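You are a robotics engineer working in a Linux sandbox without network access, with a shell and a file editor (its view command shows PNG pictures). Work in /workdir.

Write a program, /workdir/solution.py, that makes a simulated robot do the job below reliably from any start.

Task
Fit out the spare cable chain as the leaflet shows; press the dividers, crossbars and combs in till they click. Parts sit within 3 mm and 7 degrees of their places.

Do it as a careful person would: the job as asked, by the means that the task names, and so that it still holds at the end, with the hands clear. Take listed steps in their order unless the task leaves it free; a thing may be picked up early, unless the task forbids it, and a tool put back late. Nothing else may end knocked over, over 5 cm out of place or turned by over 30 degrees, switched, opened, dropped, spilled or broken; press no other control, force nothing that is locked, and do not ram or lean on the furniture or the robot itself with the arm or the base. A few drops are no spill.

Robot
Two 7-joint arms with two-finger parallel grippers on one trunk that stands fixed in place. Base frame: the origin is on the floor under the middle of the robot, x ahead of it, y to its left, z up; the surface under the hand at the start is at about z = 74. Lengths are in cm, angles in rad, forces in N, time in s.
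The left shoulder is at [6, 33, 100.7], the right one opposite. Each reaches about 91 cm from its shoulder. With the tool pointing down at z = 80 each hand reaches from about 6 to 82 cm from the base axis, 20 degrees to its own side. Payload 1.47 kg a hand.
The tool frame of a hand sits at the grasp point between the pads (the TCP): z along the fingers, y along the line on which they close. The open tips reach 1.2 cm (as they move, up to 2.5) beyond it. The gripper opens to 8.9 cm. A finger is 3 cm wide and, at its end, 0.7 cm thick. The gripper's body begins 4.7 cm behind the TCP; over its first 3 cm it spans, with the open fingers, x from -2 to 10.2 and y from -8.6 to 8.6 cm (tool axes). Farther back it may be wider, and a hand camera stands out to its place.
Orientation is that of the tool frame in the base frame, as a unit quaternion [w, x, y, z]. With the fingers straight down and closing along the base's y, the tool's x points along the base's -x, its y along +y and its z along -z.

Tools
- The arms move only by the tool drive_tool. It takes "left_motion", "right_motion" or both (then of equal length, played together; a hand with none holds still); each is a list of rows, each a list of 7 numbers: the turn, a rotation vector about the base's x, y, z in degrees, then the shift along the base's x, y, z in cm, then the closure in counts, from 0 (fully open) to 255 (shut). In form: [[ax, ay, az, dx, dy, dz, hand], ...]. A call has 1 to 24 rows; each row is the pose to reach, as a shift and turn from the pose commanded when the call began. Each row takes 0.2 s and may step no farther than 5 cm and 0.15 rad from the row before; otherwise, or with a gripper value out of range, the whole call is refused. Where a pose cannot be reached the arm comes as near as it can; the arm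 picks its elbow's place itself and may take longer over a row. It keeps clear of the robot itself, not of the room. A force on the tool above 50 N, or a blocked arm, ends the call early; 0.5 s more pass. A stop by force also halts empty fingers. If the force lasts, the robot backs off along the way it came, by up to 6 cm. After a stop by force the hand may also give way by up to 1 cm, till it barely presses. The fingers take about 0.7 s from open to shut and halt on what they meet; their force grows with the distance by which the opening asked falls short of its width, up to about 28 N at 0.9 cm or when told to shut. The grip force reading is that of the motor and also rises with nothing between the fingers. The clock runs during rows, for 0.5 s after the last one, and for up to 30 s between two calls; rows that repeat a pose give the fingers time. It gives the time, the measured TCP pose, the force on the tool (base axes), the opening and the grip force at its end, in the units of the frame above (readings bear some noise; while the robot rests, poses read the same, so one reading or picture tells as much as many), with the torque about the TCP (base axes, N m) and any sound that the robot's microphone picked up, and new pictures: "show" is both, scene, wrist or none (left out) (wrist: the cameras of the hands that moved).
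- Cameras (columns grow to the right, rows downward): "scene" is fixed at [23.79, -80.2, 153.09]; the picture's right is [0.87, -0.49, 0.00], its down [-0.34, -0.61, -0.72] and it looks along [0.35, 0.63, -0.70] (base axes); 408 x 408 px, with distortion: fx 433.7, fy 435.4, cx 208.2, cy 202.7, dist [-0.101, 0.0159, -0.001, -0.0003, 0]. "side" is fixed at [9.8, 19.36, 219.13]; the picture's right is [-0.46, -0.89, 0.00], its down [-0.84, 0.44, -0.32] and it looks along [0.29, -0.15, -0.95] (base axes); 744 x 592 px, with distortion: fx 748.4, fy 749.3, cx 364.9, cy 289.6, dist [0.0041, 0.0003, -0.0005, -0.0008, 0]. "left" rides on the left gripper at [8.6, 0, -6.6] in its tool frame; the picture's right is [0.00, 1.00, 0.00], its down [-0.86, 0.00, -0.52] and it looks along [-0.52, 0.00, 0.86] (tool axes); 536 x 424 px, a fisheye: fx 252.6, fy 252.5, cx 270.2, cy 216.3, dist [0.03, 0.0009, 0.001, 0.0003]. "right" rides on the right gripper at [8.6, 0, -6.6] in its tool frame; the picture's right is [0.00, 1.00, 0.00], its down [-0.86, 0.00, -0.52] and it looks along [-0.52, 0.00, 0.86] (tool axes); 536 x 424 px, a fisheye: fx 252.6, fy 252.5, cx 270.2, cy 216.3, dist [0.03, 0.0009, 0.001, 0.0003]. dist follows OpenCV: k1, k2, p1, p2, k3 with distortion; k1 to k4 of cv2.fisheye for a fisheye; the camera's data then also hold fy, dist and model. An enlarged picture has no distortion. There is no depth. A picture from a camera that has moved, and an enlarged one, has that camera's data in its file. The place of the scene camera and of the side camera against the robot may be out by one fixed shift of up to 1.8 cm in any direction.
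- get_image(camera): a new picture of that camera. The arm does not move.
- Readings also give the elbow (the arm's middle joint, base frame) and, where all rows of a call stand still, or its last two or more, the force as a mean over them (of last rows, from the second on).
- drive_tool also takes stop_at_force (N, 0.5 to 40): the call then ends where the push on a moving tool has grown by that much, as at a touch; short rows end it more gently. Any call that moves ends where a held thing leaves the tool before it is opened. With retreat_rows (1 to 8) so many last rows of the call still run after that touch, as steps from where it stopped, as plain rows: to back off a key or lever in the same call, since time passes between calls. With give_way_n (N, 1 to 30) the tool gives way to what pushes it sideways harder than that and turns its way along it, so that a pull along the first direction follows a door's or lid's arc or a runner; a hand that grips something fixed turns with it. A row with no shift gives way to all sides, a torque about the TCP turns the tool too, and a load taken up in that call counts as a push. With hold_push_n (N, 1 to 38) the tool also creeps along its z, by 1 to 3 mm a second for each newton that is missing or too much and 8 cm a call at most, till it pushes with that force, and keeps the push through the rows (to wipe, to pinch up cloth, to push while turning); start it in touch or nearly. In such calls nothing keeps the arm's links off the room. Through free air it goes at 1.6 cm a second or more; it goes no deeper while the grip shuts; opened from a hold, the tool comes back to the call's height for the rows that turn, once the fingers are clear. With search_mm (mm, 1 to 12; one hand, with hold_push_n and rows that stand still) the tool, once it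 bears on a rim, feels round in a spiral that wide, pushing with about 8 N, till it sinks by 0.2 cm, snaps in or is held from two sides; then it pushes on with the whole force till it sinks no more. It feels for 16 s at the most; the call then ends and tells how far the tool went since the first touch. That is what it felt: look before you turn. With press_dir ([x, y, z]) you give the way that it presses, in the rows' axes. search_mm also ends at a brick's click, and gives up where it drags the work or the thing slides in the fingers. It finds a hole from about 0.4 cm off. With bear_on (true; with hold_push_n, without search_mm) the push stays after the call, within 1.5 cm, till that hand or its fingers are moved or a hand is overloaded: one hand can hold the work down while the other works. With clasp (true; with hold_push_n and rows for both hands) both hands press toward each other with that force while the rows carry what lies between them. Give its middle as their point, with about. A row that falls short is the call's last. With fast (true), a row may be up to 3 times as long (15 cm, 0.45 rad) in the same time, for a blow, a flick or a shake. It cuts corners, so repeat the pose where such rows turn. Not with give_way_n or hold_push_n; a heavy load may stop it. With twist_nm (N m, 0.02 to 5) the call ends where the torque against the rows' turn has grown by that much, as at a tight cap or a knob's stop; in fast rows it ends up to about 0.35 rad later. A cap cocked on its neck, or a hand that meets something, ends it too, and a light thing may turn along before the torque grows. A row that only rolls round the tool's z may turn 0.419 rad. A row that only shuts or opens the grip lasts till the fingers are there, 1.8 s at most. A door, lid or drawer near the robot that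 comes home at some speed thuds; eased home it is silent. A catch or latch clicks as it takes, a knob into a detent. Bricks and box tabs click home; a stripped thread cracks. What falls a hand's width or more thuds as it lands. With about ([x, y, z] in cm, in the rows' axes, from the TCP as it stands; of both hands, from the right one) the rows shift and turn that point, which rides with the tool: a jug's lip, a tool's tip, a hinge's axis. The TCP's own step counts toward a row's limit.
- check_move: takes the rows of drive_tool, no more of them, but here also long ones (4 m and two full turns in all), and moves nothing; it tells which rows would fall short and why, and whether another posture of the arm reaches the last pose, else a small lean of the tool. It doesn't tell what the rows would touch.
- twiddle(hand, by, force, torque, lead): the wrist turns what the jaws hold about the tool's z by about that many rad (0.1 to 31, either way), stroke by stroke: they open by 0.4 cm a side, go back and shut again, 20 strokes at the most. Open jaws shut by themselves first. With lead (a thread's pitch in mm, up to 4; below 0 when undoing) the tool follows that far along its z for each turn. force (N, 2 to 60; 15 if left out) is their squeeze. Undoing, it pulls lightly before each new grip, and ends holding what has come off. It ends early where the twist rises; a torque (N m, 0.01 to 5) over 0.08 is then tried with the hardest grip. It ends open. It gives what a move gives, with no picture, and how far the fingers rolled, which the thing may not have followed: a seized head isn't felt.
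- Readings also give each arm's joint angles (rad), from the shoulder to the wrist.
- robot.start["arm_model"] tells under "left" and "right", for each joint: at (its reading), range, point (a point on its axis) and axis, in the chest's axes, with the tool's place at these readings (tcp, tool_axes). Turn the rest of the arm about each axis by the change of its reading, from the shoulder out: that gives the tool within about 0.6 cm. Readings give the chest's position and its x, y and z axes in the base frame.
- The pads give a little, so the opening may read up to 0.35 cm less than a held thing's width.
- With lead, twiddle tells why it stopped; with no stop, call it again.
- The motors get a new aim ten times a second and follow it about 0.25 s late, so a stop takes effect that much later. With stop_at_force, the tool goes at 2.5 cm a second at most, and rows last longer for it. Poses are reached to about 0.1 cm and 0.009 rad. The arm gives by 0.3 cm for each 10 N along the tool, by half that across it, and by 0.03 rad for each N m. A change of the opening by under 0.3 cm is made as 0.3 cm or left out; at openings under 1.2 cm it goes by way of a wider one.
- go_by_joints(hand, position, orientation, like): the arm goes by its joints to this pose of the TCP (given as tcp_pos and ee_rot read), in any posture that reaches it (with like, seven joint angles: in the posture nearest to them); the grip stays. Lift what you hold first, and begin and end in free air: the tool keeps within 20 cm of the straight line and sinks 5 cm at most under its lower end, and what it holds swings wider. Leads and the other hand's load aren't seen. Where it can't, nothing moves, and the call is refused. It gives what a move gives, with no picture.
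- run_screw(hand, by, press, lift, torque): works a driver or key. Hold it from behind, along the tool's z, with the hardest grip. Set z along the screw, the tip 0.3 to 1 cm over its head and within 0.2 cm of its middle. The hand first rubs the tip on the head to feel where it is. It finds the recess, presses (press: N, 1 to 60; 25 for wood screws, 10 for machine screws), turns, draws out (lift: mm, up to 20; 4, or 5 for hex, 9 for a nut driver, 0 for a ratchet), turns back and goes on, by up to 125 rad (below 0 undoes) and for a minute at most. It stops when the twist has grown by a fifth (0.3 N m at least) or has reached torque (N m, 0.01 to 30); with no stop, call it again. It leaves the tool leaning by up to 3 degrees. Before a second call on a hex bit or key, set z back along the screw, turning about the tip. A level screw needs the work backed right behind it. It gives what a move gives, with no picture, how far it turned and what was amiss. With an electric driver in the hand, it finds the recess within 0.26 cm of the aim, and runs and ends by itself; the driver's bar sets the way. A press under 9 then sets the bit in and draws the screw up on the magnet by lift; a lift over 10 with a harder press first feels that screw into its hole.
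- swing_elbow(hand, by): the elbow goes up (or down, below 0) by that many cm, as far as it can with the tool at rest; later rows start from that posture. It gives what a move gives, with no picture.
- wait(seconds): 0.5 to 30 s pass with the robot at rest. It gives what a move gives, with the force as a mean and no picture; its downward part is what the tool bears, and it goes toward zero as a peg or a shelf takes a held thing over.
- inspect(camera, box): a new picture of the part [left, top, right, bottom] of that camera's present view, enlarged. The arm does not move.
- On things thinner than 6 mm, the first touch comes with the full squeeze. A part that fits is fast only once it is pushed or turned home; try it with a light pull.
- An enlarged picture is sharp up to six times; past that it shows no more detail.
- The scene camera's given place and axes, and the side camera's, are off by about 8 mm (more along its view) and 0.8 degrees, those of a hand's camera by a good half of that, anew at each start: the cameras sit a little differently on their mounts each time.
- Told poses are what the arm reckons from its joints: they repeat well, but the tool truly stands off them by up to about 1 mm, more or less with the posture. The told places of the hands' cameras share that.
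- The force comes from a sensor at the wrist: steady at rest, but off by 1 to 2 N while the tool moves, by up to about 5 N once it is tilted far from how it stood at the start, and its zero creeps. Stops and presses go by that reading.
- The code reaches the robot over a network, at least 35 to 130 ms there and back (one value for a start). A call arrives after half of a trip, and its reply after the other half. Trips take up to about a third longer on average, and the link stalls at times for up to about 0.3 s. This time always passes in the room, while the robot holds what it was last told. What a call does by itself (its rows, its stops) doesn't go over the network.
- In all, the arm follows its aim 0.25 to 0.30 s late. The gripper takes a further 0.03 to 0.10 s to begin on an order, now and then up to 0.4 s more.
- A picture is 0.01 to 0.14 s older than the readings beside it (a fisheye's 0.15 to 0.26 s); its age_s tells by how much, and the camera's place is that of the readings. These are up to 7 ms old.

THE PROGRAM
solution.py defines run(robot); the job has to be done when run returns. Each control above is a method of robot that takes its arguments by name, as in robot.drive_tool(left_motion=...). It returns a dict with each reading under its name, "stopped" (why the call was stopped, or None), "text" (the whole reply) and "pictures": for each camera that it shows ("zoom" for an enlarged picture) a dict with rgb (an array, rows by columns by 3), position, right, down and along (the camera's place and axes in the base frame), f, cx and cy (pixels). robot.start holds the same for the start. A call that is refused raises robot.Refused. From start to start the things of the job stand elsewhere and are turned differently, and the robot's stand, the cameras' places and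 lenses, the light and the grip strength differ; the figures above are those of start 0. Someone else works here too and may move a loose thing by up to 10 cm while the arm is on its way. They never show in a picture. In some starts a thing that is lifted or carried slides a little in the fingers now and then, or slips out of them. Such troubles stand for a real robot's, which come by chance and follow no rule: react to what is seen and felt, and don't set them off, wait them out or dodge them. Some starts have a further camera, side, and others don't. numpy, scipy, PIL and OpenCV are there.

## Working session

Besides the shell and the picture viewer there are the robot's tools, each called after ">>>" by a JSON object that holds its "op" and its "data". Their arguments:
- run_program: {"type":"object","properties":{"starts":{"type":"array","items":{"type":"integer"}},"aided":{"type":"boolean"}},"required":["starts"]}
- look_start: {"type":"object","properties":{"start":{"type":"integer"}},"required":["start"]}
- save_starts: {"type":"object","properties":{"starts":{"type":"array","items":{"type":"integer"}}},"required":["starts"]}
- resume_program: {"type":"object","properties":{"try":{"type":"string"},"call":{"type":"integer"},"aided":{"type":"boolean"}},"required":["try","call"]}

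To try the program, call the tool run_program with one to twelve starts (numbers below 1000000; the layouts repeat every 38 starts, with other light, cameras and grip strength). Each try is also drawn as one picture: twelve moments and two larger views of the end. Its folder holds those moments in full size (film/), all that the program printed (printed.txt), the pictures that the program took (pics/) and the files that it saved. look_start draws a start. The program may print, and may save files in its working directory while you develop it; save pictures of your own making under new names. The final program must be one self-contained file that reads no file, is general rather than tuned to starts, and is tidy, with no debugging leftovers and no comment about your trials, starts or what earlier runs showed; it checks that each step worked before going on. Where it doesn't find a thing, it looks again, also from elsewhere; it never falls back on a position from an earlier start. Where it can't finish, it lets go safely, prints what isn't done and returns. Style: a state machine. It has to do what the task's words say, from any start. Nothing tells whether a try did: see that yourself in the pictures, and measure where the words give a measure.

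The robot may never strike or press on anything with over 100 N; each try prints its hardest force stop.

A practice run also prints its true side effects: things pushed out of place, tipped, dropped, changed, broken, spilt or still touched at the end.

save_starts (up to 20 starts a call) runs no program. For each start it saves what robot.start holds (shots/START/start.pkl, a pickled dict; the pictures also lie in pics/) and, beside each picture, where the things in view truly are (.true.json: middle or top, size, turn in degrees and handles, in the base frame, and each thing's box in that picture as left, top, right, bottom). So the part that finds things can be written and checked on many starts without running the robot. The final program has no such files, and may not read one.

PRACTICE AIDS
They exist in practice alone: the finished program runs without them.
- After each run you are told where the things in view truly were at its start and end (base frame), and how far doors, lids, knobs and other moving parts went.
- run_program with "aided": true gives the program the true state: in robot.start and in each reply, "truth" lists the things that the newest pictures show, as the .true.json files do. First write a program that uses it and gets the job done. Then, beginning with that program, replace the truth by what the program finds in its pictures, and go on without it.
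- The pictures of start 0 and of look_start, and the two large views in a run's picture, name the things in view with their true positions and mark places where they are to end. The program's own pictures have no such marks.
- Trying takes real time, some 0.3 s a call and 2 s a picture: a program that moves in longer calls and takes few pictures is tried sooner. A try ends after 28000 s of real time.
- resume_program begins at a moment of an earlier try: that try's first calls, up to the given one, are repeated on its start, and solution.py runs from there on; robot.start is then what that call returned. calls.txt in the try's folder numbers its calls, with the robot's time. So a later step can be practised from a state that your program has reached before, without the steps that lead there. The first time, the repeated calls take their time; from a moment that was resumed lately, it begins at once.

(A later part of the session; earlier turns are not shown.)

```bash
cd /workdir && cat src/d_view.py
```

```text
# ---------------------------------------------------------------------------
# Pictures, and finding a shape's pose in them
# ---------------------------------------------------------------------------
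EDGE_BINS = 12
COLOURS = {     # tests on log(red / green), log(blue / green) and green, each against the table's
    "blue": lambda r, b, g: (b > 0.4) & (b > -0.75 * r),
    "orange": lambda r, b, g: r > 0.43,
    "yellow": lambda r, b, g: (b < -0.7) & (r < 0.35),
    "wood": lambda r, b, g: (r > 0.13) & (r < 0.36) & (b < -0.19) & (b > -0.55),
    "grey": lambda r, b, g: (b - r > 0.05) & (b - r < 0.22) & (g > 0.36) & (g < 0.92),
    "black": lambda r, b, g: (g < 0.36) & (np.abs(b - r) < 0.3),
}


def sample(image, pixels):
    pixels = pixels.astype(np.float32)
    return cv2.remap(image, pixels[..., 0], pixels[..., 1], cv2.INTER_LINEAR, borderMode=cv2.BORDER_REPLICATE)


def table_colour(pictures):
    pixels = np.vstack([rgb[::8, ::8].reshape(-1, 3) for rgb in pictures]).astype(float)
    bright = pixels[pixels[:, 1] >= np.median(pixels[:, 1])]
    clear = bright[bright.max(1) <= max(250, np.percentile(bright.max(1), 10))]
    return np.median(clear / clear[:, 1:2], axis=0) * np.median(bright[:, 1])


class View:
    """An enlarged (hence undistorted) picture, the pose T of its camera, the known bodies, as
    (shape, pose) pairs, that hide parts of it, and the colour that the table has in it."""

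    def __init__(self, rgb, f, centre, T, blockers=(), white=None):
        self.rgb, self.f, self.centre, self.T = rgb, f, np.array(centre, float), T
        self.blockers, self.white = list(blockers), white
        self.size = np.array(rgb.shape[1::-1])

    @property
    def eye(self):
        return self.T[:3, 3]

    def local(self, points):
        return (points - self.eye) @ self.T[:3, :3]

    def project(self, points):
        p = self.local(points)
        return self.f * p[..., :2] / np.maximum(p[..., 2:], 1e-3) + self.centre

    def scale(self, point):
        """Pixels per cm at that point."""
        return self.f / max(self.local(point)[2], 1.0)

    def on_plane(self, pixels, height):
        xy = (np.asarray(pixels, float) - self.centre) / self.f
        rays = np.concatenate([xy, np.ones_like(xy[..., :1])], -1) @ self.T[:3, :3].T
        return self.eye + rays * (height - self.eye[2]) / np.minimum(rays[..., 2:], -1e-3)

    def holds(self, pixels, border=3):
        return ((pixels > border) & (pixels < self.size - 1 - border)).all(-1)

    def cut(self, point, radius, scale, blockers=()):
        """The part of the view round a point, at no more than scale pixels per cm, with further blockers."""
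        middle, half = self.project(point), radius * self.scale(point)
        low, high = (np.clip(middle + s * half, 0, self.size).astype(int) for s in (-1, 1))
        ratio = min(1.0, scale / self.scale(point))
        if (high - low).min() * ratio < 12:
            return None
        return self.window(low, high, ratio, blockers)

    def window(self, low, high, ratio, blockers=()):
        rgb = self.rgb[low[1]:high[1], low[0]:high[0]]
        if ratio < 1:
            rgb = cv2.resize(rgb, None, fx=ratio, fy=ratio, interpolation=cv2.INTER_AREA)
        return View(rgb, self.f * ratio, (self.centre - low + 0.5) * ratio - 0.5, self.T,
                    [*self.blockers, *blockers], self.white)

    def reduced(self, ratio, blockers=()):
        return self.window(np.zeros(2, int), self.size, ratio, blockers)

    @cached_property
    def hues(self):
        rgb = cv2.GaussianBlur(self.rgb.astype(np.float32), (0, 0), 1.0) / self.white.astype(np.float32)
        red, green, blue = np.moveaxis(np.log(rgb + 0.02), 2, 0)
        return red - green, blue - green, rgb[..., 1]

    def tint(self, colour):
        """Where the picture has that colour."""
        return COLOURS[colour](*self.hues).astype(np.float32)

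    @cached_property
    def tone(self):
        return np.sqrt(self.rgb.astype(np.float32) + 4)

    @cached_property
    def nearness(self):
        """For each pixel one over the depth of the nearest blocker."""
        canvas = np.zeros(self.size[::-1], np.float32)
        for shape, T in self.blockers:
            T = inverse(self.T) @ T
            for corners, faces in zip(shape.solids, shape.faces):
                p = corners @ T[:3, :3].T + T[:3, 3]
                if p[:, 2].min() < 0.5:
                    continue
                pixels = self.f * p[:, :2] / p[:, 2:] + self.centre
                if (pixels.max(0) < 0).any() or (pixels.min(0) > self.size).any():
                    continue
                normals = faces[:, :3] @ T[:3, :3].T
                offsets = faces[:, 3] - normals @ T[:3, 3]
                n = -normals[offsets > 1e-3] / offsets[offsets > 1e-3, None]
                paint(canvas, pixels, np.c_[n[:, :2] / self.f, n[:, 2] - n[:, :2] @ self.centre / self.f])
        return canvas

    def shows(self, points, slack=0.2):
        """Which points lie in the picture with no blocker in front of them."""
        pixels = self.project(points)
        u, v = np.moveaxis(np.clip(pixels + 0.5, 0, self.size - 1).astype(int), -1, 0)
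        return self.holds(pixels) & (self.nearness[v, u] * (self.local(points)[..., 2] - slack) < 1)

    @cached_property
    def edge_maps(self):
        """For each direction of the normal, the distance (pixels) to the nearest such edge."""
        smooth = cv2.GaussianBlur(self.tone, (0, 0), 0.8)
        gx, gy = (cv2.Sobel(smooth, cv2.CV_32F, *order, scale=1 / 8) for order in ((1, 0), (0, 1)))
        xx, yy, xy = (gx * gx).sum(2), (gy * gy).sum(2), (gx * gy).sum(2)
        size, normal = np.sqrt(xx + yy), np.arctan2(2 * xy, xx - yy) / 2
        limit = 1000 * max(0.12, 3 * np.percentile(size, 30))
        dx, dy = ((1000 * size * f(normal)).astype(np.int16) for f in (np.cos, np.sin))
        edge = cv2.Canny(dx, dy, 0.7 * limit, 1.3 * limit, L2gradient=True) > 0
        maps = []
        for k in range(EDGE_BINS):
            like = np.cos(2 * (normal - np.pi * k / EDGE_BINS)) > np.cos(2 * np.radians(20))
            maps.append(cv2.distanceTransform((~(edge & like)).astype(np.uint8), cv2.DIST_L2, 3))
        return np.minimum(maps, 200)


def edge_jacobian(f, R, points, local, normals):
    """How edge points (body frame; local: camera frame) move along their image normals as the
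    body, turned by R against the camera, twists in its own frame."""
    depth = local[..., 2:]
    g = np.concatenate([normals, -(normals * local[..., :2]).sum(-1, keepdims=True) / depth], -1)
    g = (g * (f / depth)) @ R
    return np.concatenate([np.cross(points, g), g], -1)


def match(shape, poses, views, tolerance, tints, spread=None):
    """The merit of each of many poses: how well the shape's edges meet the pictures' edges, to
    within tolerance (cm), and how well it covers its colour. With spread, also the poses after
    one step toward these edges."""
    edges, faces = shape.aspects
    merit, H, g = 0, 0, 0
    for view, tint in zip(views, tints):
        T = (inverse(view.T) @ poses).astype(np.float32)
        R, Rt, t = T[:, :3, :3], T[:, :3, :3].transpose(0, 2, 1), T[:, None, :3, 3]
        aspect = (-(t @ R)[:, 0] @ SIGHTS.T.astype(np.float32)).argmax(1)
        width, height = map(int, view.size)

        def cells(u, v):
            return np.clip(v, 0, height - 1).astype(np.int32) * width + np.clip(u, 0, width - 1).astype(np.int32)

        def place(points):
            local = points @ Rt + t
            u, v = (float(view.f) * local[..., k] / local[..., 2] + float(view.centre[k] + 0.5) for k in (0, 1))
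            shown = (u > 1) & (v > 1) & (u < width - 1) & (v < height - 1)
            return local, u, v, shown & (view.nearness.take(cells(u, v)) * (local[..., 2] - 0.3) < 1)

        points = edges[aspect, :, 0]
        local, u, v, shown = place(points)
        along = edges[aspect, :, 1] @ Rt
        line = along[..., :2] * local[..., 2:] - local[..., :2] * along[..., 2:]
        normal = np.arctan2(-line[..., 0], line[..., 1])
        layer = np.round(normal * (EDGE_BINS / np.pi)).astype(np.int32) % EDGE_BINS * (width * height)
        miss = view.edge_maps.take(layer + cells(u, v))
        reach = np.maximum(tolerance * float(view.f) / t[..., 2], 1.2)
        hit = 1 / (1 + (miss / reach) ** 2)
        merit = merit + np.where(shown, hit, 0.45).mean(1)
        if tint is not None:
            _, fu, fv, open_to_view = place(faces[aspect])
            merit = merit + 0.5 * (np.where(open_to_view, tint.take(cells(fu, fv)), 0.6).mean(1) - 1)
        if spread is not None:
            nu, nv = np.cos(normal), np.sin(normal)
            ahead, behind = (view.edge_maps.take(layer + cells(u + s * nu, v + s * nv)) for s in (1, -1))
            J = edge_jacobian(float(view.f), R, points, local, np.stack([nu, nv], -1))
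            weighted = (J * (shown * hit ** 2 / reach ** 2)[..., None]).transpose(0, 2, 1)
            H, g = H + weighted @ J, g + weighted @ (miss * np.clip((behind - ahead) / 2, -1, 1))[..., None]
    if spread is None:
        return merit / len(views)
    step = np.linalg.solve(H + np.diag(0.5 / np.square(spread)), g)[..., 0]
    return merit / len(views), poses @ twist(1.3 * step)


def search(shape, guesses, views, spread, tints=None, keep=150, best=4, coarse=1.0):
    """The few unlike poses that match the views best, starting from many guesses; coarse scales
    the tolerances."""
    tints = tints or [None] * len(views)
    if len(guesses) > keep:
        merit = np.concatenate([match(shape, guesses[k:k + 1000], views, 0.25 * coarse, tints)
                                for k in range(0, len(guesses), 1000)])
        guesses = guesses[np.argsort(-merit)[:keep]]
    for k, tolerance in enumerate((0.3, 0.3, 0.25, 0.2, 0.15, 0.15, 0.1, 0.1, 0.07, 0.07)):
        merit, guesses = match(shape, guesses, views, tolerance * coarse, tints, spread)
        if k in (4, 7):
            guesses = guesses[np.argsort(-merit)[:max(12, len(guesses) // 2)]]
    found = []
    for T in guesses[np.argsort(-match(shape, guesses, views, 0.06 * coarse, tints))]:
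        if len(found) < best and all(apart(shape, T, other) > 0.2 * coarse for other in found):
            found.append(T)
    return found


def apart(shape, A, B):
    """How far the corners of a part lie apart in two poses, or in poses that look alike."""
    return np.linalg.norm(apply(A, shape.corners) - apply(B @ shape.alike, shape.corners), axis=2).max(1).min()


def colour_merit(shape, T, view, tint):
    """The share of the shape's outline that is filled with its colour, less the share of its rim that is."""
    inside = np.zeros(view.size[::-1], np.uint8)
    for corners in shape.solids:
        pixels = np.clip(view.project(apply(T, corners)), -1e4, 1e4)
        cv2.fillConvexPoly(inside, cv2.convexHull(np.round(pixels * 16).astype(np.int32)), 1, shift=4)
    free = view.nearness * (view.local(T[:3, 3])[2] - 0.6) < 1
    core = cv2.erode(inside, np.ones((3, 3), np.uint8)) > 0
    rim = cv2.dilate(inside, np.ones((9, 9), np.uint8)) > cv2.dilate(inside, np.ones((3, 3), np.uint8))
    filled, spilt = (tint[part & free].sum() / max((part & free).sum(), 20) for part in (core, rim))
    return filled - spilt


def belief(T, spread, axes=np.eye(4)):
    """A prior on a pose: T, with six deviations that are given along some other frame's axes."""
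    turned = np.kron(np.eye(2), axes[:3, :3].T @ T[:3, :3])
    return T, turned.T @ np.diag(1 / np.square(spread)) @ turned


def find_edges(view, pixels, normals, reach):
    """For each pixel the offset, along its normal, of the likeliest edge, and its strength."""
    step = max(0.5, reach / 12)
    along = np.arange(-np.ceil((reach + 3) / step), np.ceil((reach + 3) / step) + 1) * step
    tangents = normals[:, ::-1] * [1, -1]
    line = pixels[:, None] + normals[:, None] * along[:, None]
    profile = sum(sample(view.tone, line + tangents[:, None] * s) for s in (-1.6, 0, 1.6)) / 3
    sigma = max(0.9, 0.8 * step)
    slope = np.linalg.norm(ndimage.gaussian_filter1d(profile, sigma / step, axis=1, order=1), axis=2)
    slope *= sigma / step
    left, mid, right = slope[:, :-2], slope[:, 1:-1], slope[:, 2:]
    near = np.exp(-0.5 * (along[1:-1] / (0.6 * reach)) ** 2) * (np.abs(along[1:-1]) <= reach)
    merit = (mid > left) * (mid >= right) * near * mid / (mid + 0.4)
    k, rows = merit.argmax(1), np.arange(len(pixels))
    left, mid, right = left[rows, k], mid[rows, k], right[rows, k]
    offset = along[k + 1] + step * 0.5 * (left - right) / np.minimum(left - 2 * mid + right, -1e-6)
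    found = merit[rows, k] > 0
    return np.where(found, offset, 0), np.where(found, mid, 0)


def edge_samples(shape, T, view, limit=400):
    """Edge points (body frame) that the view should show, their image normals, and which are outlines."""
    def choose(points):
        shown = np.flatnonzero(view.shows(apply(T, points)))
        return shown[evenly(len(shown), limit)]

    points, tangents, _, outline = shape.seen_edges(apply(inverse(T), view.eye), choose)
    line = view.project(apply(T, points + 0.01 * tangents)) - view.project(apply(T, points))
    return points, unit(line)[:, ::-1] * [1, -1], outline


def best_shift(shape, T, views, spread, step):
    """T, shifted within about twice the spread (base axes) to where its edges meet most of the views' edges."""
    grid = np.stack(np.meshgrid(*[step * np.arange(-n, n + 1) for n in np.round(2 * np.array(spread) / step)]), -1)
    grid = grid.reshape(-1, 1, 3)
    merit, total = np.zeros(len(grid)), 20
    for view in views:
        points, normals, _ = edge_samples(shape, T, view, 200)
        if len(points):
            layer = np.round(np.arctan2(normals[:, 1], normals[:, 0]) * EDGE_BINS / np.pi).astype(int) % EDGE_BINS
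            points = apply(T, points)
            u, v = np.moveaxis(np.clip(view.project(points + grid) + 0.5, 0, view.size - 1).astype(int), -1, 0)
            reach = max(1.0, 0.6 * step * view.scale(points.mean(0)))
            merit += (1 / (1 + (view.edge_maps[layer, v, u] / reach) ** 2)).sum(1)
            total += len(points)
    return shift(grid[np.argmax(merit / total - 0.01 * ((grid[:, 0] / spread) ** 2).sum(1)), 0]) @ T


class Fit:
    """A body's pose T, the share of its edges that the pictures confirm, and the number of edge points seen."""

    def __init__(self, T, score, count, information):
        self.T, self.score, self.count, self.information = T, score, count, information


def fit_edges(shapes, T, views, reaches, prior, play=0.0):
    """Refine a pose on the views. shapes: the body, or one for each view; reaches: search widths
    (cm) of the rounds; prior: a belief; play: how far (cm) each view may sit off its place."""
    shapes = shapes if isinstance(shapes, list) else [shapes] * len(views)
    centre, firmness = prior
    n = 6 + 2 * len(views)
    slide = np.zeros((len(views), 2))
    for k, reach in enumerate(reaches):
        if k < 2:
            samples = [edge_samples(shape, T, view) for shape, view in zip(shapes, views)]
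        seen = []
        for view, (points, normals, outline), moved in zip(views, samples, slide):
            if len(points) < 8:
                seen.append(None)
                continue
            scale = view.scale(apply(T, points).mean(0))
            pixels = view.project(apply(T, points)) + moved
            width = max(2.0, reach * scale)
            offset, strength = find_edges(view, pixels, normals, width)
            seen.append((pixels + normals * offset[:, None], strength, scale, width))
        for _ in range(3):
            H, g = np.zeros((n, n)), np.zeros(n)
            good = total = 0
            for j, (view, (points, normals, outline), data) in enumerate(zip(views, samples, seen)):
                own = slice(6 + 2 * j, 8 + 2 * j)
                stiffness = 1 / (play * data[2] + 1e-3) ** 2 if data else 1.0
                H[own, own] += stiffness * np.eye(2)
                g[own] -= stiffness * slide[j]
                if not data:
                    continue
                target, strength, scale, width = data
                world, worth = apply(T, points), np.where(outline, 1, 0.4)
                miss = ((target - view.project(world) - slide[j]) * normals).sum(1)
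                J = np.zeros((len(miss), n))
                J[:, :6] = edge_jacobian(view.f, view.T[:3, :3].T @ T[:3, :3], points, view.local(world), normals)
                J[:, own] = normals
                sigma = 0.3 * width
                w = worth * (strength / (strength + 0.25) / (1 + (miss / sigma) ** 2) / (2 * sigma)) ** 2
                w *= min(1.0, 60 / worth.sum())
                H += J.T @ (J * w[:, None])
                g += J.T @ (w * miss)
                hit = np.exp(-0.5 * (miss / max(0.8, 0.03 * scale)) ** 2) * np.minimum(strength / 0.15, 1)
                good, total = good + hit @ worth, total + worth.sum()
            information = H[:6, :6] - H[:6, 6:] @ np.linalg.solve(H[6:, 6:], H[6:, :6])
            H[:6, :6] += firmness
            g[:6] -= firmness @ untwist(inverse(centre) @ T)
            step = np.linalg.solve(H, g)
            T = T @ twist(step[:6])
            slide += step[6:].reshape(-1, 2)
    return Fit(T, good / max(total, 30), total, information)


def calibrate(views, openings):
    """The true mount of a hand's camera, from views of its fingers at several openings, or None."""
    shapes = [finger_tips(opening) for opening in openings]
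    grid = np.stack(np.meshgrid(*[np.arange(-1.5, 1.51, 0.12)] * 3), -1).reshape(-1, 3)
    contrast = np.zeros(len(grid))
    for view, shape in zip(views, shapes):
        points, _, across, outline = shape.seen_edges(view.eye)
        rim = np.flatnonzero(outline & (points[:, 2] > -1))
        grey = view.rgb.mean(2)
        dark = cv2.GaussianBlur((grey < 0.45 * np.percentile(grey, 85)).astype(np.float32), (0, 0), 4)
        for k in rim[evenly(len(rim), 40)]:
            inside, outside = (sample(dark, view.project(points[k] + s * across[k] + grid[None])) for s in (-0.1, 0.1))
            contrast += (inside - outside)[0]
    fit = fit_edges(shapes, shift(grid[contrast.argmax()]), views, (0.15, 0.1, 0.06, 0.04, 0.03, 0.02, 0.02),
                    belief(np.eye(4), [0.03] * 3 + [2.0] * 3))
    return inverse(fit.T) @ MOUNT if fit.score > 0.4 else None
```

```bash
cd /workdir && cat src/h_job.py
```

```text
# ---------------------------------------------------------------------------
# The job, as a state machine: each state is a method that returns the next one.
# ---------------------------------------------------------------------------
ORDER = (DIVIDERS, SHELVES, CROSSBARS, COMBS)
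ENTRY = {DIVIDERS: 0.65, SHELVES: 1.8, CROSSBARS: 0.7, COMBS: 0.65}     # height over its seat at which a part enters
# Places (x, y to the arm's own side) and forward leans of the camera for a survey, and shifts for further ones.
SPOTS = np.array([(60, 42, 12), (76, 42, 22), (76, 14, 22), (60, 14, 12), (43, 14, 9), (43, 42, 9)], float)
SPOT_SHIFTS = np.array([(0, 0, 0), (-6, -13, 0), (-3, 9, 8)], float)
PRESSES = (8, 14, 19, 24, 28, 32, 36)   # N
TRIALS = ((0.13, 0), (-0.13, 0), (0, 0.2), (0, -0.2), (0.26, 0), (-0.26, 0))    # shifts for a shelf that does not enter
PATIENCE = 16       # setbacks in a row before the job is given up


class Job:
    def __init__(self, robot):
        self.link = Link(robot)
        self.arms = [Arm(self.link, hand) for hand in HANDS]
        self.world = World()
        self.state = self.calibrate
        self.thing = self.arm = self.plan = self.seat = None
        self.surveys = self.fresh_surveys = self.setbacks = self.clicks = self.pops = 0

    def run(self):
        while self.state:
            try:
                self.state = self.state()
            except Setback as setback:
                print(f"{self.state.__name__}: {setback}")
                self.setbacks += 1
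                if self.thing:
                    self.thing.setbacks += 1
                self.state = self.recover if self.setbacks < PATIENCE + 6 else None
            self.heed_pops()
        for kind in ORDER:
            if self.open_seats(kind):
                print(f"Not done: {len(self.open_seats(kind))} x {kind.name}")

    # -- what is to be done ---------------------------------------------------
    def open_seats(self, kind):
        taken = [thing.seat for thing in self.world.of(kind) if thing.seat is not None]
        return [seat for seat in SEATS[kind] if all(gap(seat, other)[0] > 1 for other in taken)]

    def due(self):
        """The kind of part whose turn it is."""
        return next((kind for kind in ORDER if self.open_seats(kind)), None)

    def heed_pops(self):
        """A pop tells that one of the clicked parts near the hand has come loose."""
        if self.link.pops > self.pops:
            self.pops = self.link.pops
            for thing in self.world.things:
                if thing.seat is not None and thing.kind is not SHELVES:
                    thing.shaken |= bool(np.linalg.norm((thing.T - self.arm.T)[:2, 3]) < thing.shape.radius + 3)

    def planner(self, thing=None):
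        thing = thing or self.thing
        ready = thing.kind is self.due() and not set(self.world.strays()) - {thing}
        return Planner(self.world, self.arms, thing, self.open_seats(thing.kind) if ready else [])

    # -- getting about --------------------------------------------------------
    def other(self, arm):
        return self.arms[self.arms.index(arm) - 1]

    def rise(self, arm):
        if arm.aim[2, 3] < SAFE - 1.5:
            arm.glide(above(arm, arm.aim))

    def swing(self, arm, goal, q):
        """Go to the goal by the joints; by way of another posture if something is in the way."""
        joints, relief = arm.joints, self.world.relief(arm.load)

        def clear(first, last):
            poses = joints.forward(np.linspace(first, last, 24))[0][2:-2]
            load = apply(poses @ arm.hold, arm.load.shape.skin(1.0)) if arm.load else poses[:, :3, 3]
            return (relief.clearance(load, 1.2).min() > 1.5
                    and fits_in(relief, raised(poses, -1.5), arm.opening, 1.0).all())

        vias = RANDOM.normal(arm.q + RANDOM.uniform(0.1, 0.9, (600, 1)) * (q - arm.q), RANDOM.uniform(0.1, 0.5, (600, 1)))
        vias = np.clip(vias, joints.low + 0.2, joints.high - 0.2)
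        stops = joints.forward(vias)[0]
        costs = sum(gap(T, stops)[0] + 10 * np.linalg.norm(vias - angles, axis=1) for T, angles in ((arm.T, arm.q), (goal, q)))
        usable = (stops[:, 2, 3] > SAFE + 3) & (stops[:, 0, 3] > 32) & (joints.stretch(stops) < joints.SPAN - 1)
        ways = [[]] + [[(stops[k], vias[k])] for k in np.argsort(costs) if usable[k]]
        refusals = 0
        for way in ways:
            way = way + [(goal, q)]
            postures = [arm.q] + [angles for _, angles in way]
            if refusals < 5 and all(map(clear, postures, postures[1:])):
                try:
                    for T, angles in way:
                        arm.swing(T, angles)
                    return
                except Refusal:
                    refusals += 1
        raise Setback(f"the {arm.hand} arm finds no free way")

    def travel(self, arm, goal, q=None, alone=True):
        """Take the arm to a pose at a safe height, with the other one out of its way."""
        if alone:
            self.park(self.other(arm))
        self.rise(arm)
        if q is None:
            (q,), (strain,) = arm.joints.postures(goal[None, None])
            if not np.isfinite(strain):
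                raise Setback(f"the {arm.hand} arm cannot reach its goal")
        self.swing(arm, goal, q)

    def park(self, arm):
        if gap(arm.aim, arm.home)[0] > 1:
            self.travel(arm, arm.home, alone=False)

    def visit(self, arm, spot):
        x, y, lean = spot
        turned = HALF_TURN @ turn(Y, lean) @ DOWN
        self.travel(arm, shift(np.array([x, y * arm.side, TABLE + 39]) - apply(turned, MOUNT[:3, 3])) @ turned)

    # -- states: looking ------------------------------------------------------
    def calibrate(self):
        for arm in self.arms[::-1]:
            for spot in SPOTS[[5, 0, 4, 1]]:
                if arm.mount is MOUNT:
                    self.visit(arm, spot)
                    arm.calibrate()
        return self.survey

    def survey(self):
        views = []
        for arm in self.arms:
            own = []
            for spot in SPOTS + SPOT_SHIFTS[self.surveys % len(SPOT_SHIFTS)]:
                self.visit(arm, spot)
                own += [arm.picture(box_) for box_ in ((85, 15, 315, 245), (225, 15, 455, 245))]
            arm.white = table_colour([view.rgb for view in own])
            views += [View(view.rgb, view.f, view.centre, view.T, view.blockers, arm.white) for view in own]
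        self.surveys += 1
        self.fresh_surveys += 1
        self.world.update(views)
        return self.choose

    def choose(self):
        """Settle on the next part: one that has come loose or lies in the chain, else the handiest that is due."""
        world, kind = self.world, self.due()
        self.thing = next((thing for thing in world.things if thing.shaken), None)
        if self.setbacks >= PATIENCE:
            return self.finish
        if self.thing:
            return self.revisit
        if kind is None:
            return self.finish
        wanted = world.strays() or [thing for thing in world.of(kind) if thing.seat is None]
        if self.fresh_surveys < (0 if not world.missing() else 2 if wanted else 4):
            return self.survey
        if not wanted:
            return self.finish
        self.thing = min(wanted, key=lambda thing: 2 * thing.setbacks + 6 * bool(world.burdens(thing))
                         + world.crowding(thing) - thing.place[2])
        return self.locate

    def look_at(self, radii):
        """Close views of the part from two sides; one pair for each radius."""
        thing, planner = self.thing, self.planner()
        points = apply(thing.T, thing.shape.skin(thing.shape.radius / 3))
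        lookouts = [(arm, found) for arm in self.arms for found in [planner.lookout(arm, thing.place, points)] if found]
        if not lookouts:
            raise Setback(f"no view of the {thing.kind.name}")
        arm, (poses, q, _) = min(lookouts, key=lambda entry: entry[1][2] - 0.01 * entry[0].side * thing.place[1])
        self.arm = arm
        self.travel(arm, poses[0], q)
        for radius in radii:
            views = []
            for T in poses:
                arm.glide(T)
                views.append(arm.zoom(thing.place, thing.shape.radius + radius))
            yield views
            poses = poses[::-1]

    def locate(self):
        if self.setbacks >= PATIENCE:
            return self.finish
        for views in self.look_at((5, 13)):
            if self.world.relocate(self.thing, views):
                return self.decide
        self.world.things.remove(self.thing)
        self.world.update(views)
        self.fresh_surveys = 1
        raise Setback(f"the {self.thing.kind.name} is not where it was")

    def decide(self):
        """Plan how to get hold of the part, or first shift it or what lies on it."""
        thing, planner = self.thing, self.planner()
        for burden in self.world.burdens(thing):
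            if burden.setbacks <= thing.setbacks:
                self.thing = burden
                self.setbacks += 0.25
                return self.locate
        self.plan = planner.pick()
        if self.plan is None or self.plan.cost > 13:
            nudge = planner.nudge()
            if nudge and (self.plan is None or nudge[0] + 11 < self.plan.cost + thing.setbacks):
                self.plan = nudge[1:]
                return self.nudge
        if self.plan is None:
            raise Setback(f"no way to get at the {thing.kind.name}")
        return self.pick

    def approach(self, arm, tool, q, opening):
        """Stop short of a tool pose at the part, and look whether it is still as it was. Gives the
        pose, corrected by what the arm's own camera sees."""
        thing, self.arm = self.thing, arm
        self.travel(arm, above(arm, back(tool, HOVER)), q)
        arm.jaws(opening)
        arm.glide(back(tool, HOVER))
        view = arm.zoom(thing.place, thing.shape.radius + 2.5)
        fit = self.world.verify(thing, thing.T, view, [0.17, 0.17, 0.04])
        if fit is None:
            return tool
        if fit.score < 0.45 or apart(thing.shape, fit.T, thing.T) > 0.7:
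            raise Setback(f"the {thing.kind.name} does not lie as it did")
        return fit.T @ inverse(thing.T) @ tool

    # -- states: getting hold of a part ---------------------------------------
    def pick(self):
        thing, plan = self.thing, self.plan
        arm = plan.arm
        tool = self.approach(arm, thing.T @ plan.grasp, plan.q, plan.opening)
        thing.misses.append(tool)
        arm.glide(back(tool, 3.0))
        if arm.move(tool, 0.3, stop_at_force=5) and gap(arm.T, tool)[0] > 0.25:
            raise Setback(f"the fingers met something on their way to the {thing.kind.name}")
        if plan.pinch.rate(plan.grasp[None])[0][0] < 0.45:
            arm.touch_down(back(tool, -0.3), plan.pinch.dip(plan.opening) - 0.05)
        arm.grip(thing, plan.pinch, inverse(arm.T) @ tool @ inverse(plan.grasp))
        if arm.move(raised(arm.aim, 4), 0.5, stop_at_force=12):
            raise Setback(f"the {thing.kind.name} is caught or has slipped")
        self.rise(arm)
        thing.misses, thing.jams = [], []
        return self.measure

    def nudge(self):
        """Shove the part to an open place with the shut finger tips."""
        arm, first, last, q, end = self.plan
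        tool = self.approach(arm, first, q, 0)
        self.thing.misses.append(tool)
        arm.glide(back(tool, 3.0))
        if arm.move(back(tool, 0.2), 0.3, stop_at_force=4):
            raise Setback(f"the fingers met something beside the {self.thing.kind.name}")
        if not arm.touch_down(back(tool, -0.2), 0.1):
            arm.glide(tool)
        start, way = arm.T, (last - first)[:3, 3]
        if arm.move(shift(way) @ arm.aim, 0.4, stop_at_force=6):
            self.thing.jams.append(way)
        self.thing.T = blend(self.thing.T, end, (arm.T - start)[:3, 3] @ way / (way @ way))
        arm.glide(shift(-0.3 * unit(way)) @ arm.T)
        arm.glide(back(arm.aim, 4))
        self.setbacks += 0.5
        return self.locate

    def measure(self):
        """See how the part sits in the hand, and choose what to do with it."""
        arm, planner = self.arm, self.planner()
        arm.measure()
        grasp = inverse(arm.hold)
        bite, _, cost = arm.pinch.rate(grasp[None])
        cost = setting_cost(self.thing.kind, arm.pinch, grasp[None], bite, cost, 1.5)
        costs, seats = planner.settings(arm, arm.pinch, grasp[None], cost, -0.15)
        if np.isfinite(costs[0]):
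            self.seat = seats[0]
            return self.carry
        self.plan = planner.passing(arm, arm.pinch, grasp) if planner.seats else None
        return self.hand_over if self.plan else self.lay

    def hand_over(self):
        _, pinch, taking, (part, q_giver, q_taker) = self.plan
        thing, giver, taker = self.thing, self.arm, self.other(self.arm)
        giving = part @ inverse(giver.hold)
        self.travel(giver, giving, q_giver)
        giver.measure()
        part = giver.T @ giver.hold
        taker.jaws(pinch.width + 1.0)
        self.travel(taker, shift(0, 8 * taker.side, 0) @ back(part @ taking, 7), q_taker, alone=False)
        taker.glide(back(part @ taking, 5))
        view = taker.zoom(part[:3, 3], thing.shape.radius + 1.5).reduced(1, gripper(giver.T, giver.opening))
        fit = fit_edges(thing.shape, best_shift(thing.shape, part, [view], [0.12] * 3, 0.06), [view],
                        (0.15, 0.12, 0.08, 0.06, 0.05), belief(part, [0.02] * 3 + [0.08] * 3))
        if fit.score > 0.45:
            part = fit.T
        taker.glide(back(part @ taking, 3))
        if taker.move(part @ taking, 0.3, stop_at_force=5):
            taker.glide(back(taker.aim, 6))
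            raise Setback("the hands met")
        try:
            taker.grip(thing, pinch, inverse(taking))
        except Setback:
            taker.glide(back(taker.aim, 6))
            raise
        self.arm = taker
        giver.release(1.0)
        giver.glide(back(giver.aim, 6))
        giver.glide(shift(0, 8 * giver.side, 0) @ giver.aim)
        self.park(giver)
        return self.measure

    def lay(self):
        """Lay the part down at an open place that both arms reach."""
        arm, thing = self.arm, self.thing
        found = self.planner().laying(arm, inverse(arm.hold))
        if not found:
            raise Setback(f"no place to lay the {thing.kind.name} down")
        part, q = found
        tool = part @ inverse(arm.hold)
        self.travel(arm, above(arm, tool), q)
        arm.glide(raised(tool, 1.2))
        arm.move(raised(tool, -0.1), 0.15, stop_at_force=4)
        thing.T = self.world.relief(thing).settled(thing.shape, (arm.T @ arm.hold)[None])[0]
        arm.release(1.0)
        arm.glide(back(arm.aim, 4))
        self.setbacks += 0.5
        return self.locate if self.planner().seats else self.choose

    # -- states: putting it in ------------------------------------------------
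    def seated(self):
        """The tool's pose with the held part at its seat."""
        return self.world.chain @ self.seat @ inverse(self.arm.hold)

    def carry(self):
        arm = self.arm
        tool = self.seated()
        over = above(arm, tool)
        self.travel(arm, over, arm.joints.postures(np.array([[over, tool]]))[0][0])
        return self.align

    def align(self):
        """Over the seat, see the chain and the part with the same camera."""
        arm, world = self.arm, self.world
        for height in (7.0, 2.5):
            arm.glide(raised(self.seated(), ENTRY[self.thing.kind] + height))
            place = (world.chain @ self.seat)[:3, 3]
            world.refit_chain([arm.zoom(place, 9)], place, self.thing)
            if height > 5:
                arm.measure()
        return self.insert

    def proud(self):
        """How high the held part is over its seat."""
        return (self.arm.T @ self.arm.hold - self.world.chain @ self.seat)[2, 3]

    def clicked(self):
        return self.link.clicks > self.clicks

    def insert(self):
        """Lower the part into its place. If it comes down on the rim, feel for the place; a shelf, which
        could lever the dividers out, is lifted and tried a little to one side instead."""
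        arm, shelf = self.arm, self.thing.kind is SHELVES
        self.clicks = self.link.clicks
        for x, y in ((0, 0), *TRIALS[:shelf * len(TRIALS)]):
            goal = shift(x, y, 0) @ self.seated()
            arm.glide(raised(goal, ENTRY[self.thing.kind] + 0.4))
            arm.move(raised(goal, -0.2), 0.12, stop_at_force=5)
            entered = self.proud() < 0.4
            if not entered and not shelf:
                touch = self.proud()
                held = arm.move(arm.aim, hold_push_n=8, search_mm=5, press_dir=[0, 0, -1])
                entered = self.proud() < (0.6 if held or self.proud() < touch - 0.3 else 0.4)
            if entered or self.clicked():
                return self.let_go if shelf else self.press
            arm.glide(raised(arm.aim, ENTRY[self.thing.kind] + 0.4 - self.proud()))
        raise Setback(f"the {self.thing.kind.name} does not go in")

    def force_home(self):
        """Press straight down, harder and harder, till there is a click or the tool slips."""
        arm, start = self.arm, self.arm.T
        for force in PRESSES:
            if self.clicked() or gap(start, arm.T)[0] > 0.6:
                break
            arm.bear(force)
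        arm.bear(0)
        arm.aim = arm.T

    def press(self):
        self.force_home()
        return self.let_go

    def let_go(self):
        arm = self.arm
        self.thing.T = self.world.chain @ self.seat
        arm.release(0.6)
        arm.glide(back(arm.aim, 2.5), 1.0)
        return self.check

    def in_place(self, views):
        thing = self.thing
        fits = filter(None, (self.world.verify(thing, thing.T, view, [0.1, 0.1, 0.08]) for view in views))
        return any(fit.score > 0.45 and apart(thing.shape, fit.T, thing.T) < 0.45 for fit in fits)

    def check(self):
        """See that the part sits in its place, and that it has clicked."""
        arm, thing = self.arm, self.thing
        arm.glide(raised(arm.aim, 5))
        if not self.in_place([arm.zoom(thing.place, thing.shape.radius + 1.5)]):
            views = next(self.look_at((4,)))
            self.world.refit_chain(views, thing.place, thing)
            thing.T = self.world.chain @ self.seat
            if not self.in_place(views):
                raise Setback(f"the {thing.kind.name} is not in its place")
        if thing.kind is not SHELVES and not self.clicked():
            return self.push
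        thing.seat, self.setbacks = self.seat, 0
        return self.choose

    def revisit(self):
        """Go back to a fitted part that may have come loose."""
        thing = self.thing
        self.seat, thing.seat = thing.seat, None
        self.clicks = self.link.clicks
        if not self.in_place(next(self.look_at((4,)))):
            thing.shaken = False
            raise Setback(f"the {thing.kind.name} has left its place")
        return self.push

    def push(self):
        """Press a part that stands in its place home with the shut finger tips."""
        thing, shaken = self.thing, self.thing.shaken
        thing.shaken = False
        found = self.planner().pushing()
        if not found:
            raise Setback(f"no way to press the {thing.kind.name}")
        self.arm, tool, q = found
        tool = self.approach(self.arm, tool, q, 0)
        self.arm.glide(raised(tool, 3))
        self.arm.glide(raised(tool, 0.8))
        if self.arm.move(raised(tool, -0.3), 0.12, stop_at_force=5):
            self.force_home()
        self.arm.glide(raised(self.arm.aim, 2.5))
        if shaken:
            self.clicks = -1    # one that was fast all along takes the push without a sound
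        if not self.clicked():
            raise Setback(f"the {thing.kind.name} does not click")
        return self.check

    # -- states: after a setback, and at the end ------------------------------
    def recover(self):
        """Draw back, and go on from whatever is the case."""
        for arm in self.arms:
            arm.aim = arm.T
            if arm.load and arm.opening < 0.15:
                self.world.things.remove(arm.load)
                arm.load = self.thing = None
                self.fresh_surveys = 1
            if arm.aim[2, 3] < SAFE - 1.5:
                arm.glide(raised(arm.aim, 2) if arm.load else back(arm.aim, 3), 1.0)
                self.rise(arm)
        self.arm = next((arm for arm in self.arms if arm.load), self.arm)
        if self.arm and self.arm.load:
            if self.setbacks >= PATIENCE + 2 or self.thing.setbacks % 5 == 0:
                return self.put_down
            return self.measure if self.thing.setbacks % 5 < 3 and self.setbacks < PATIENCE else self.lay
        if self.setbacks % 5 >= 4:
            return self.survey
        return self.locate if self.thing in self.world.things and self.thing.setbacks % 2 else self.choose

    def put_down(self):
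        """Lower whatever the hand holds straight down till it rests, and let go."""
        arm = self.arm
        arm.move(raised(arm.aim, TABLE - arm.aim[2, 3]), 0.4, stop_at_force=4)
        self.thing.T = arm.T @ arm.hold
        arm.release(1.0)
        arm.glide(raised(arm.aim, 4))
        return self.locate

    def finish(self):
        for arm in self.arms:
            self.park(arm)
        return None


def run(robot):
    Job(robot).run()
```

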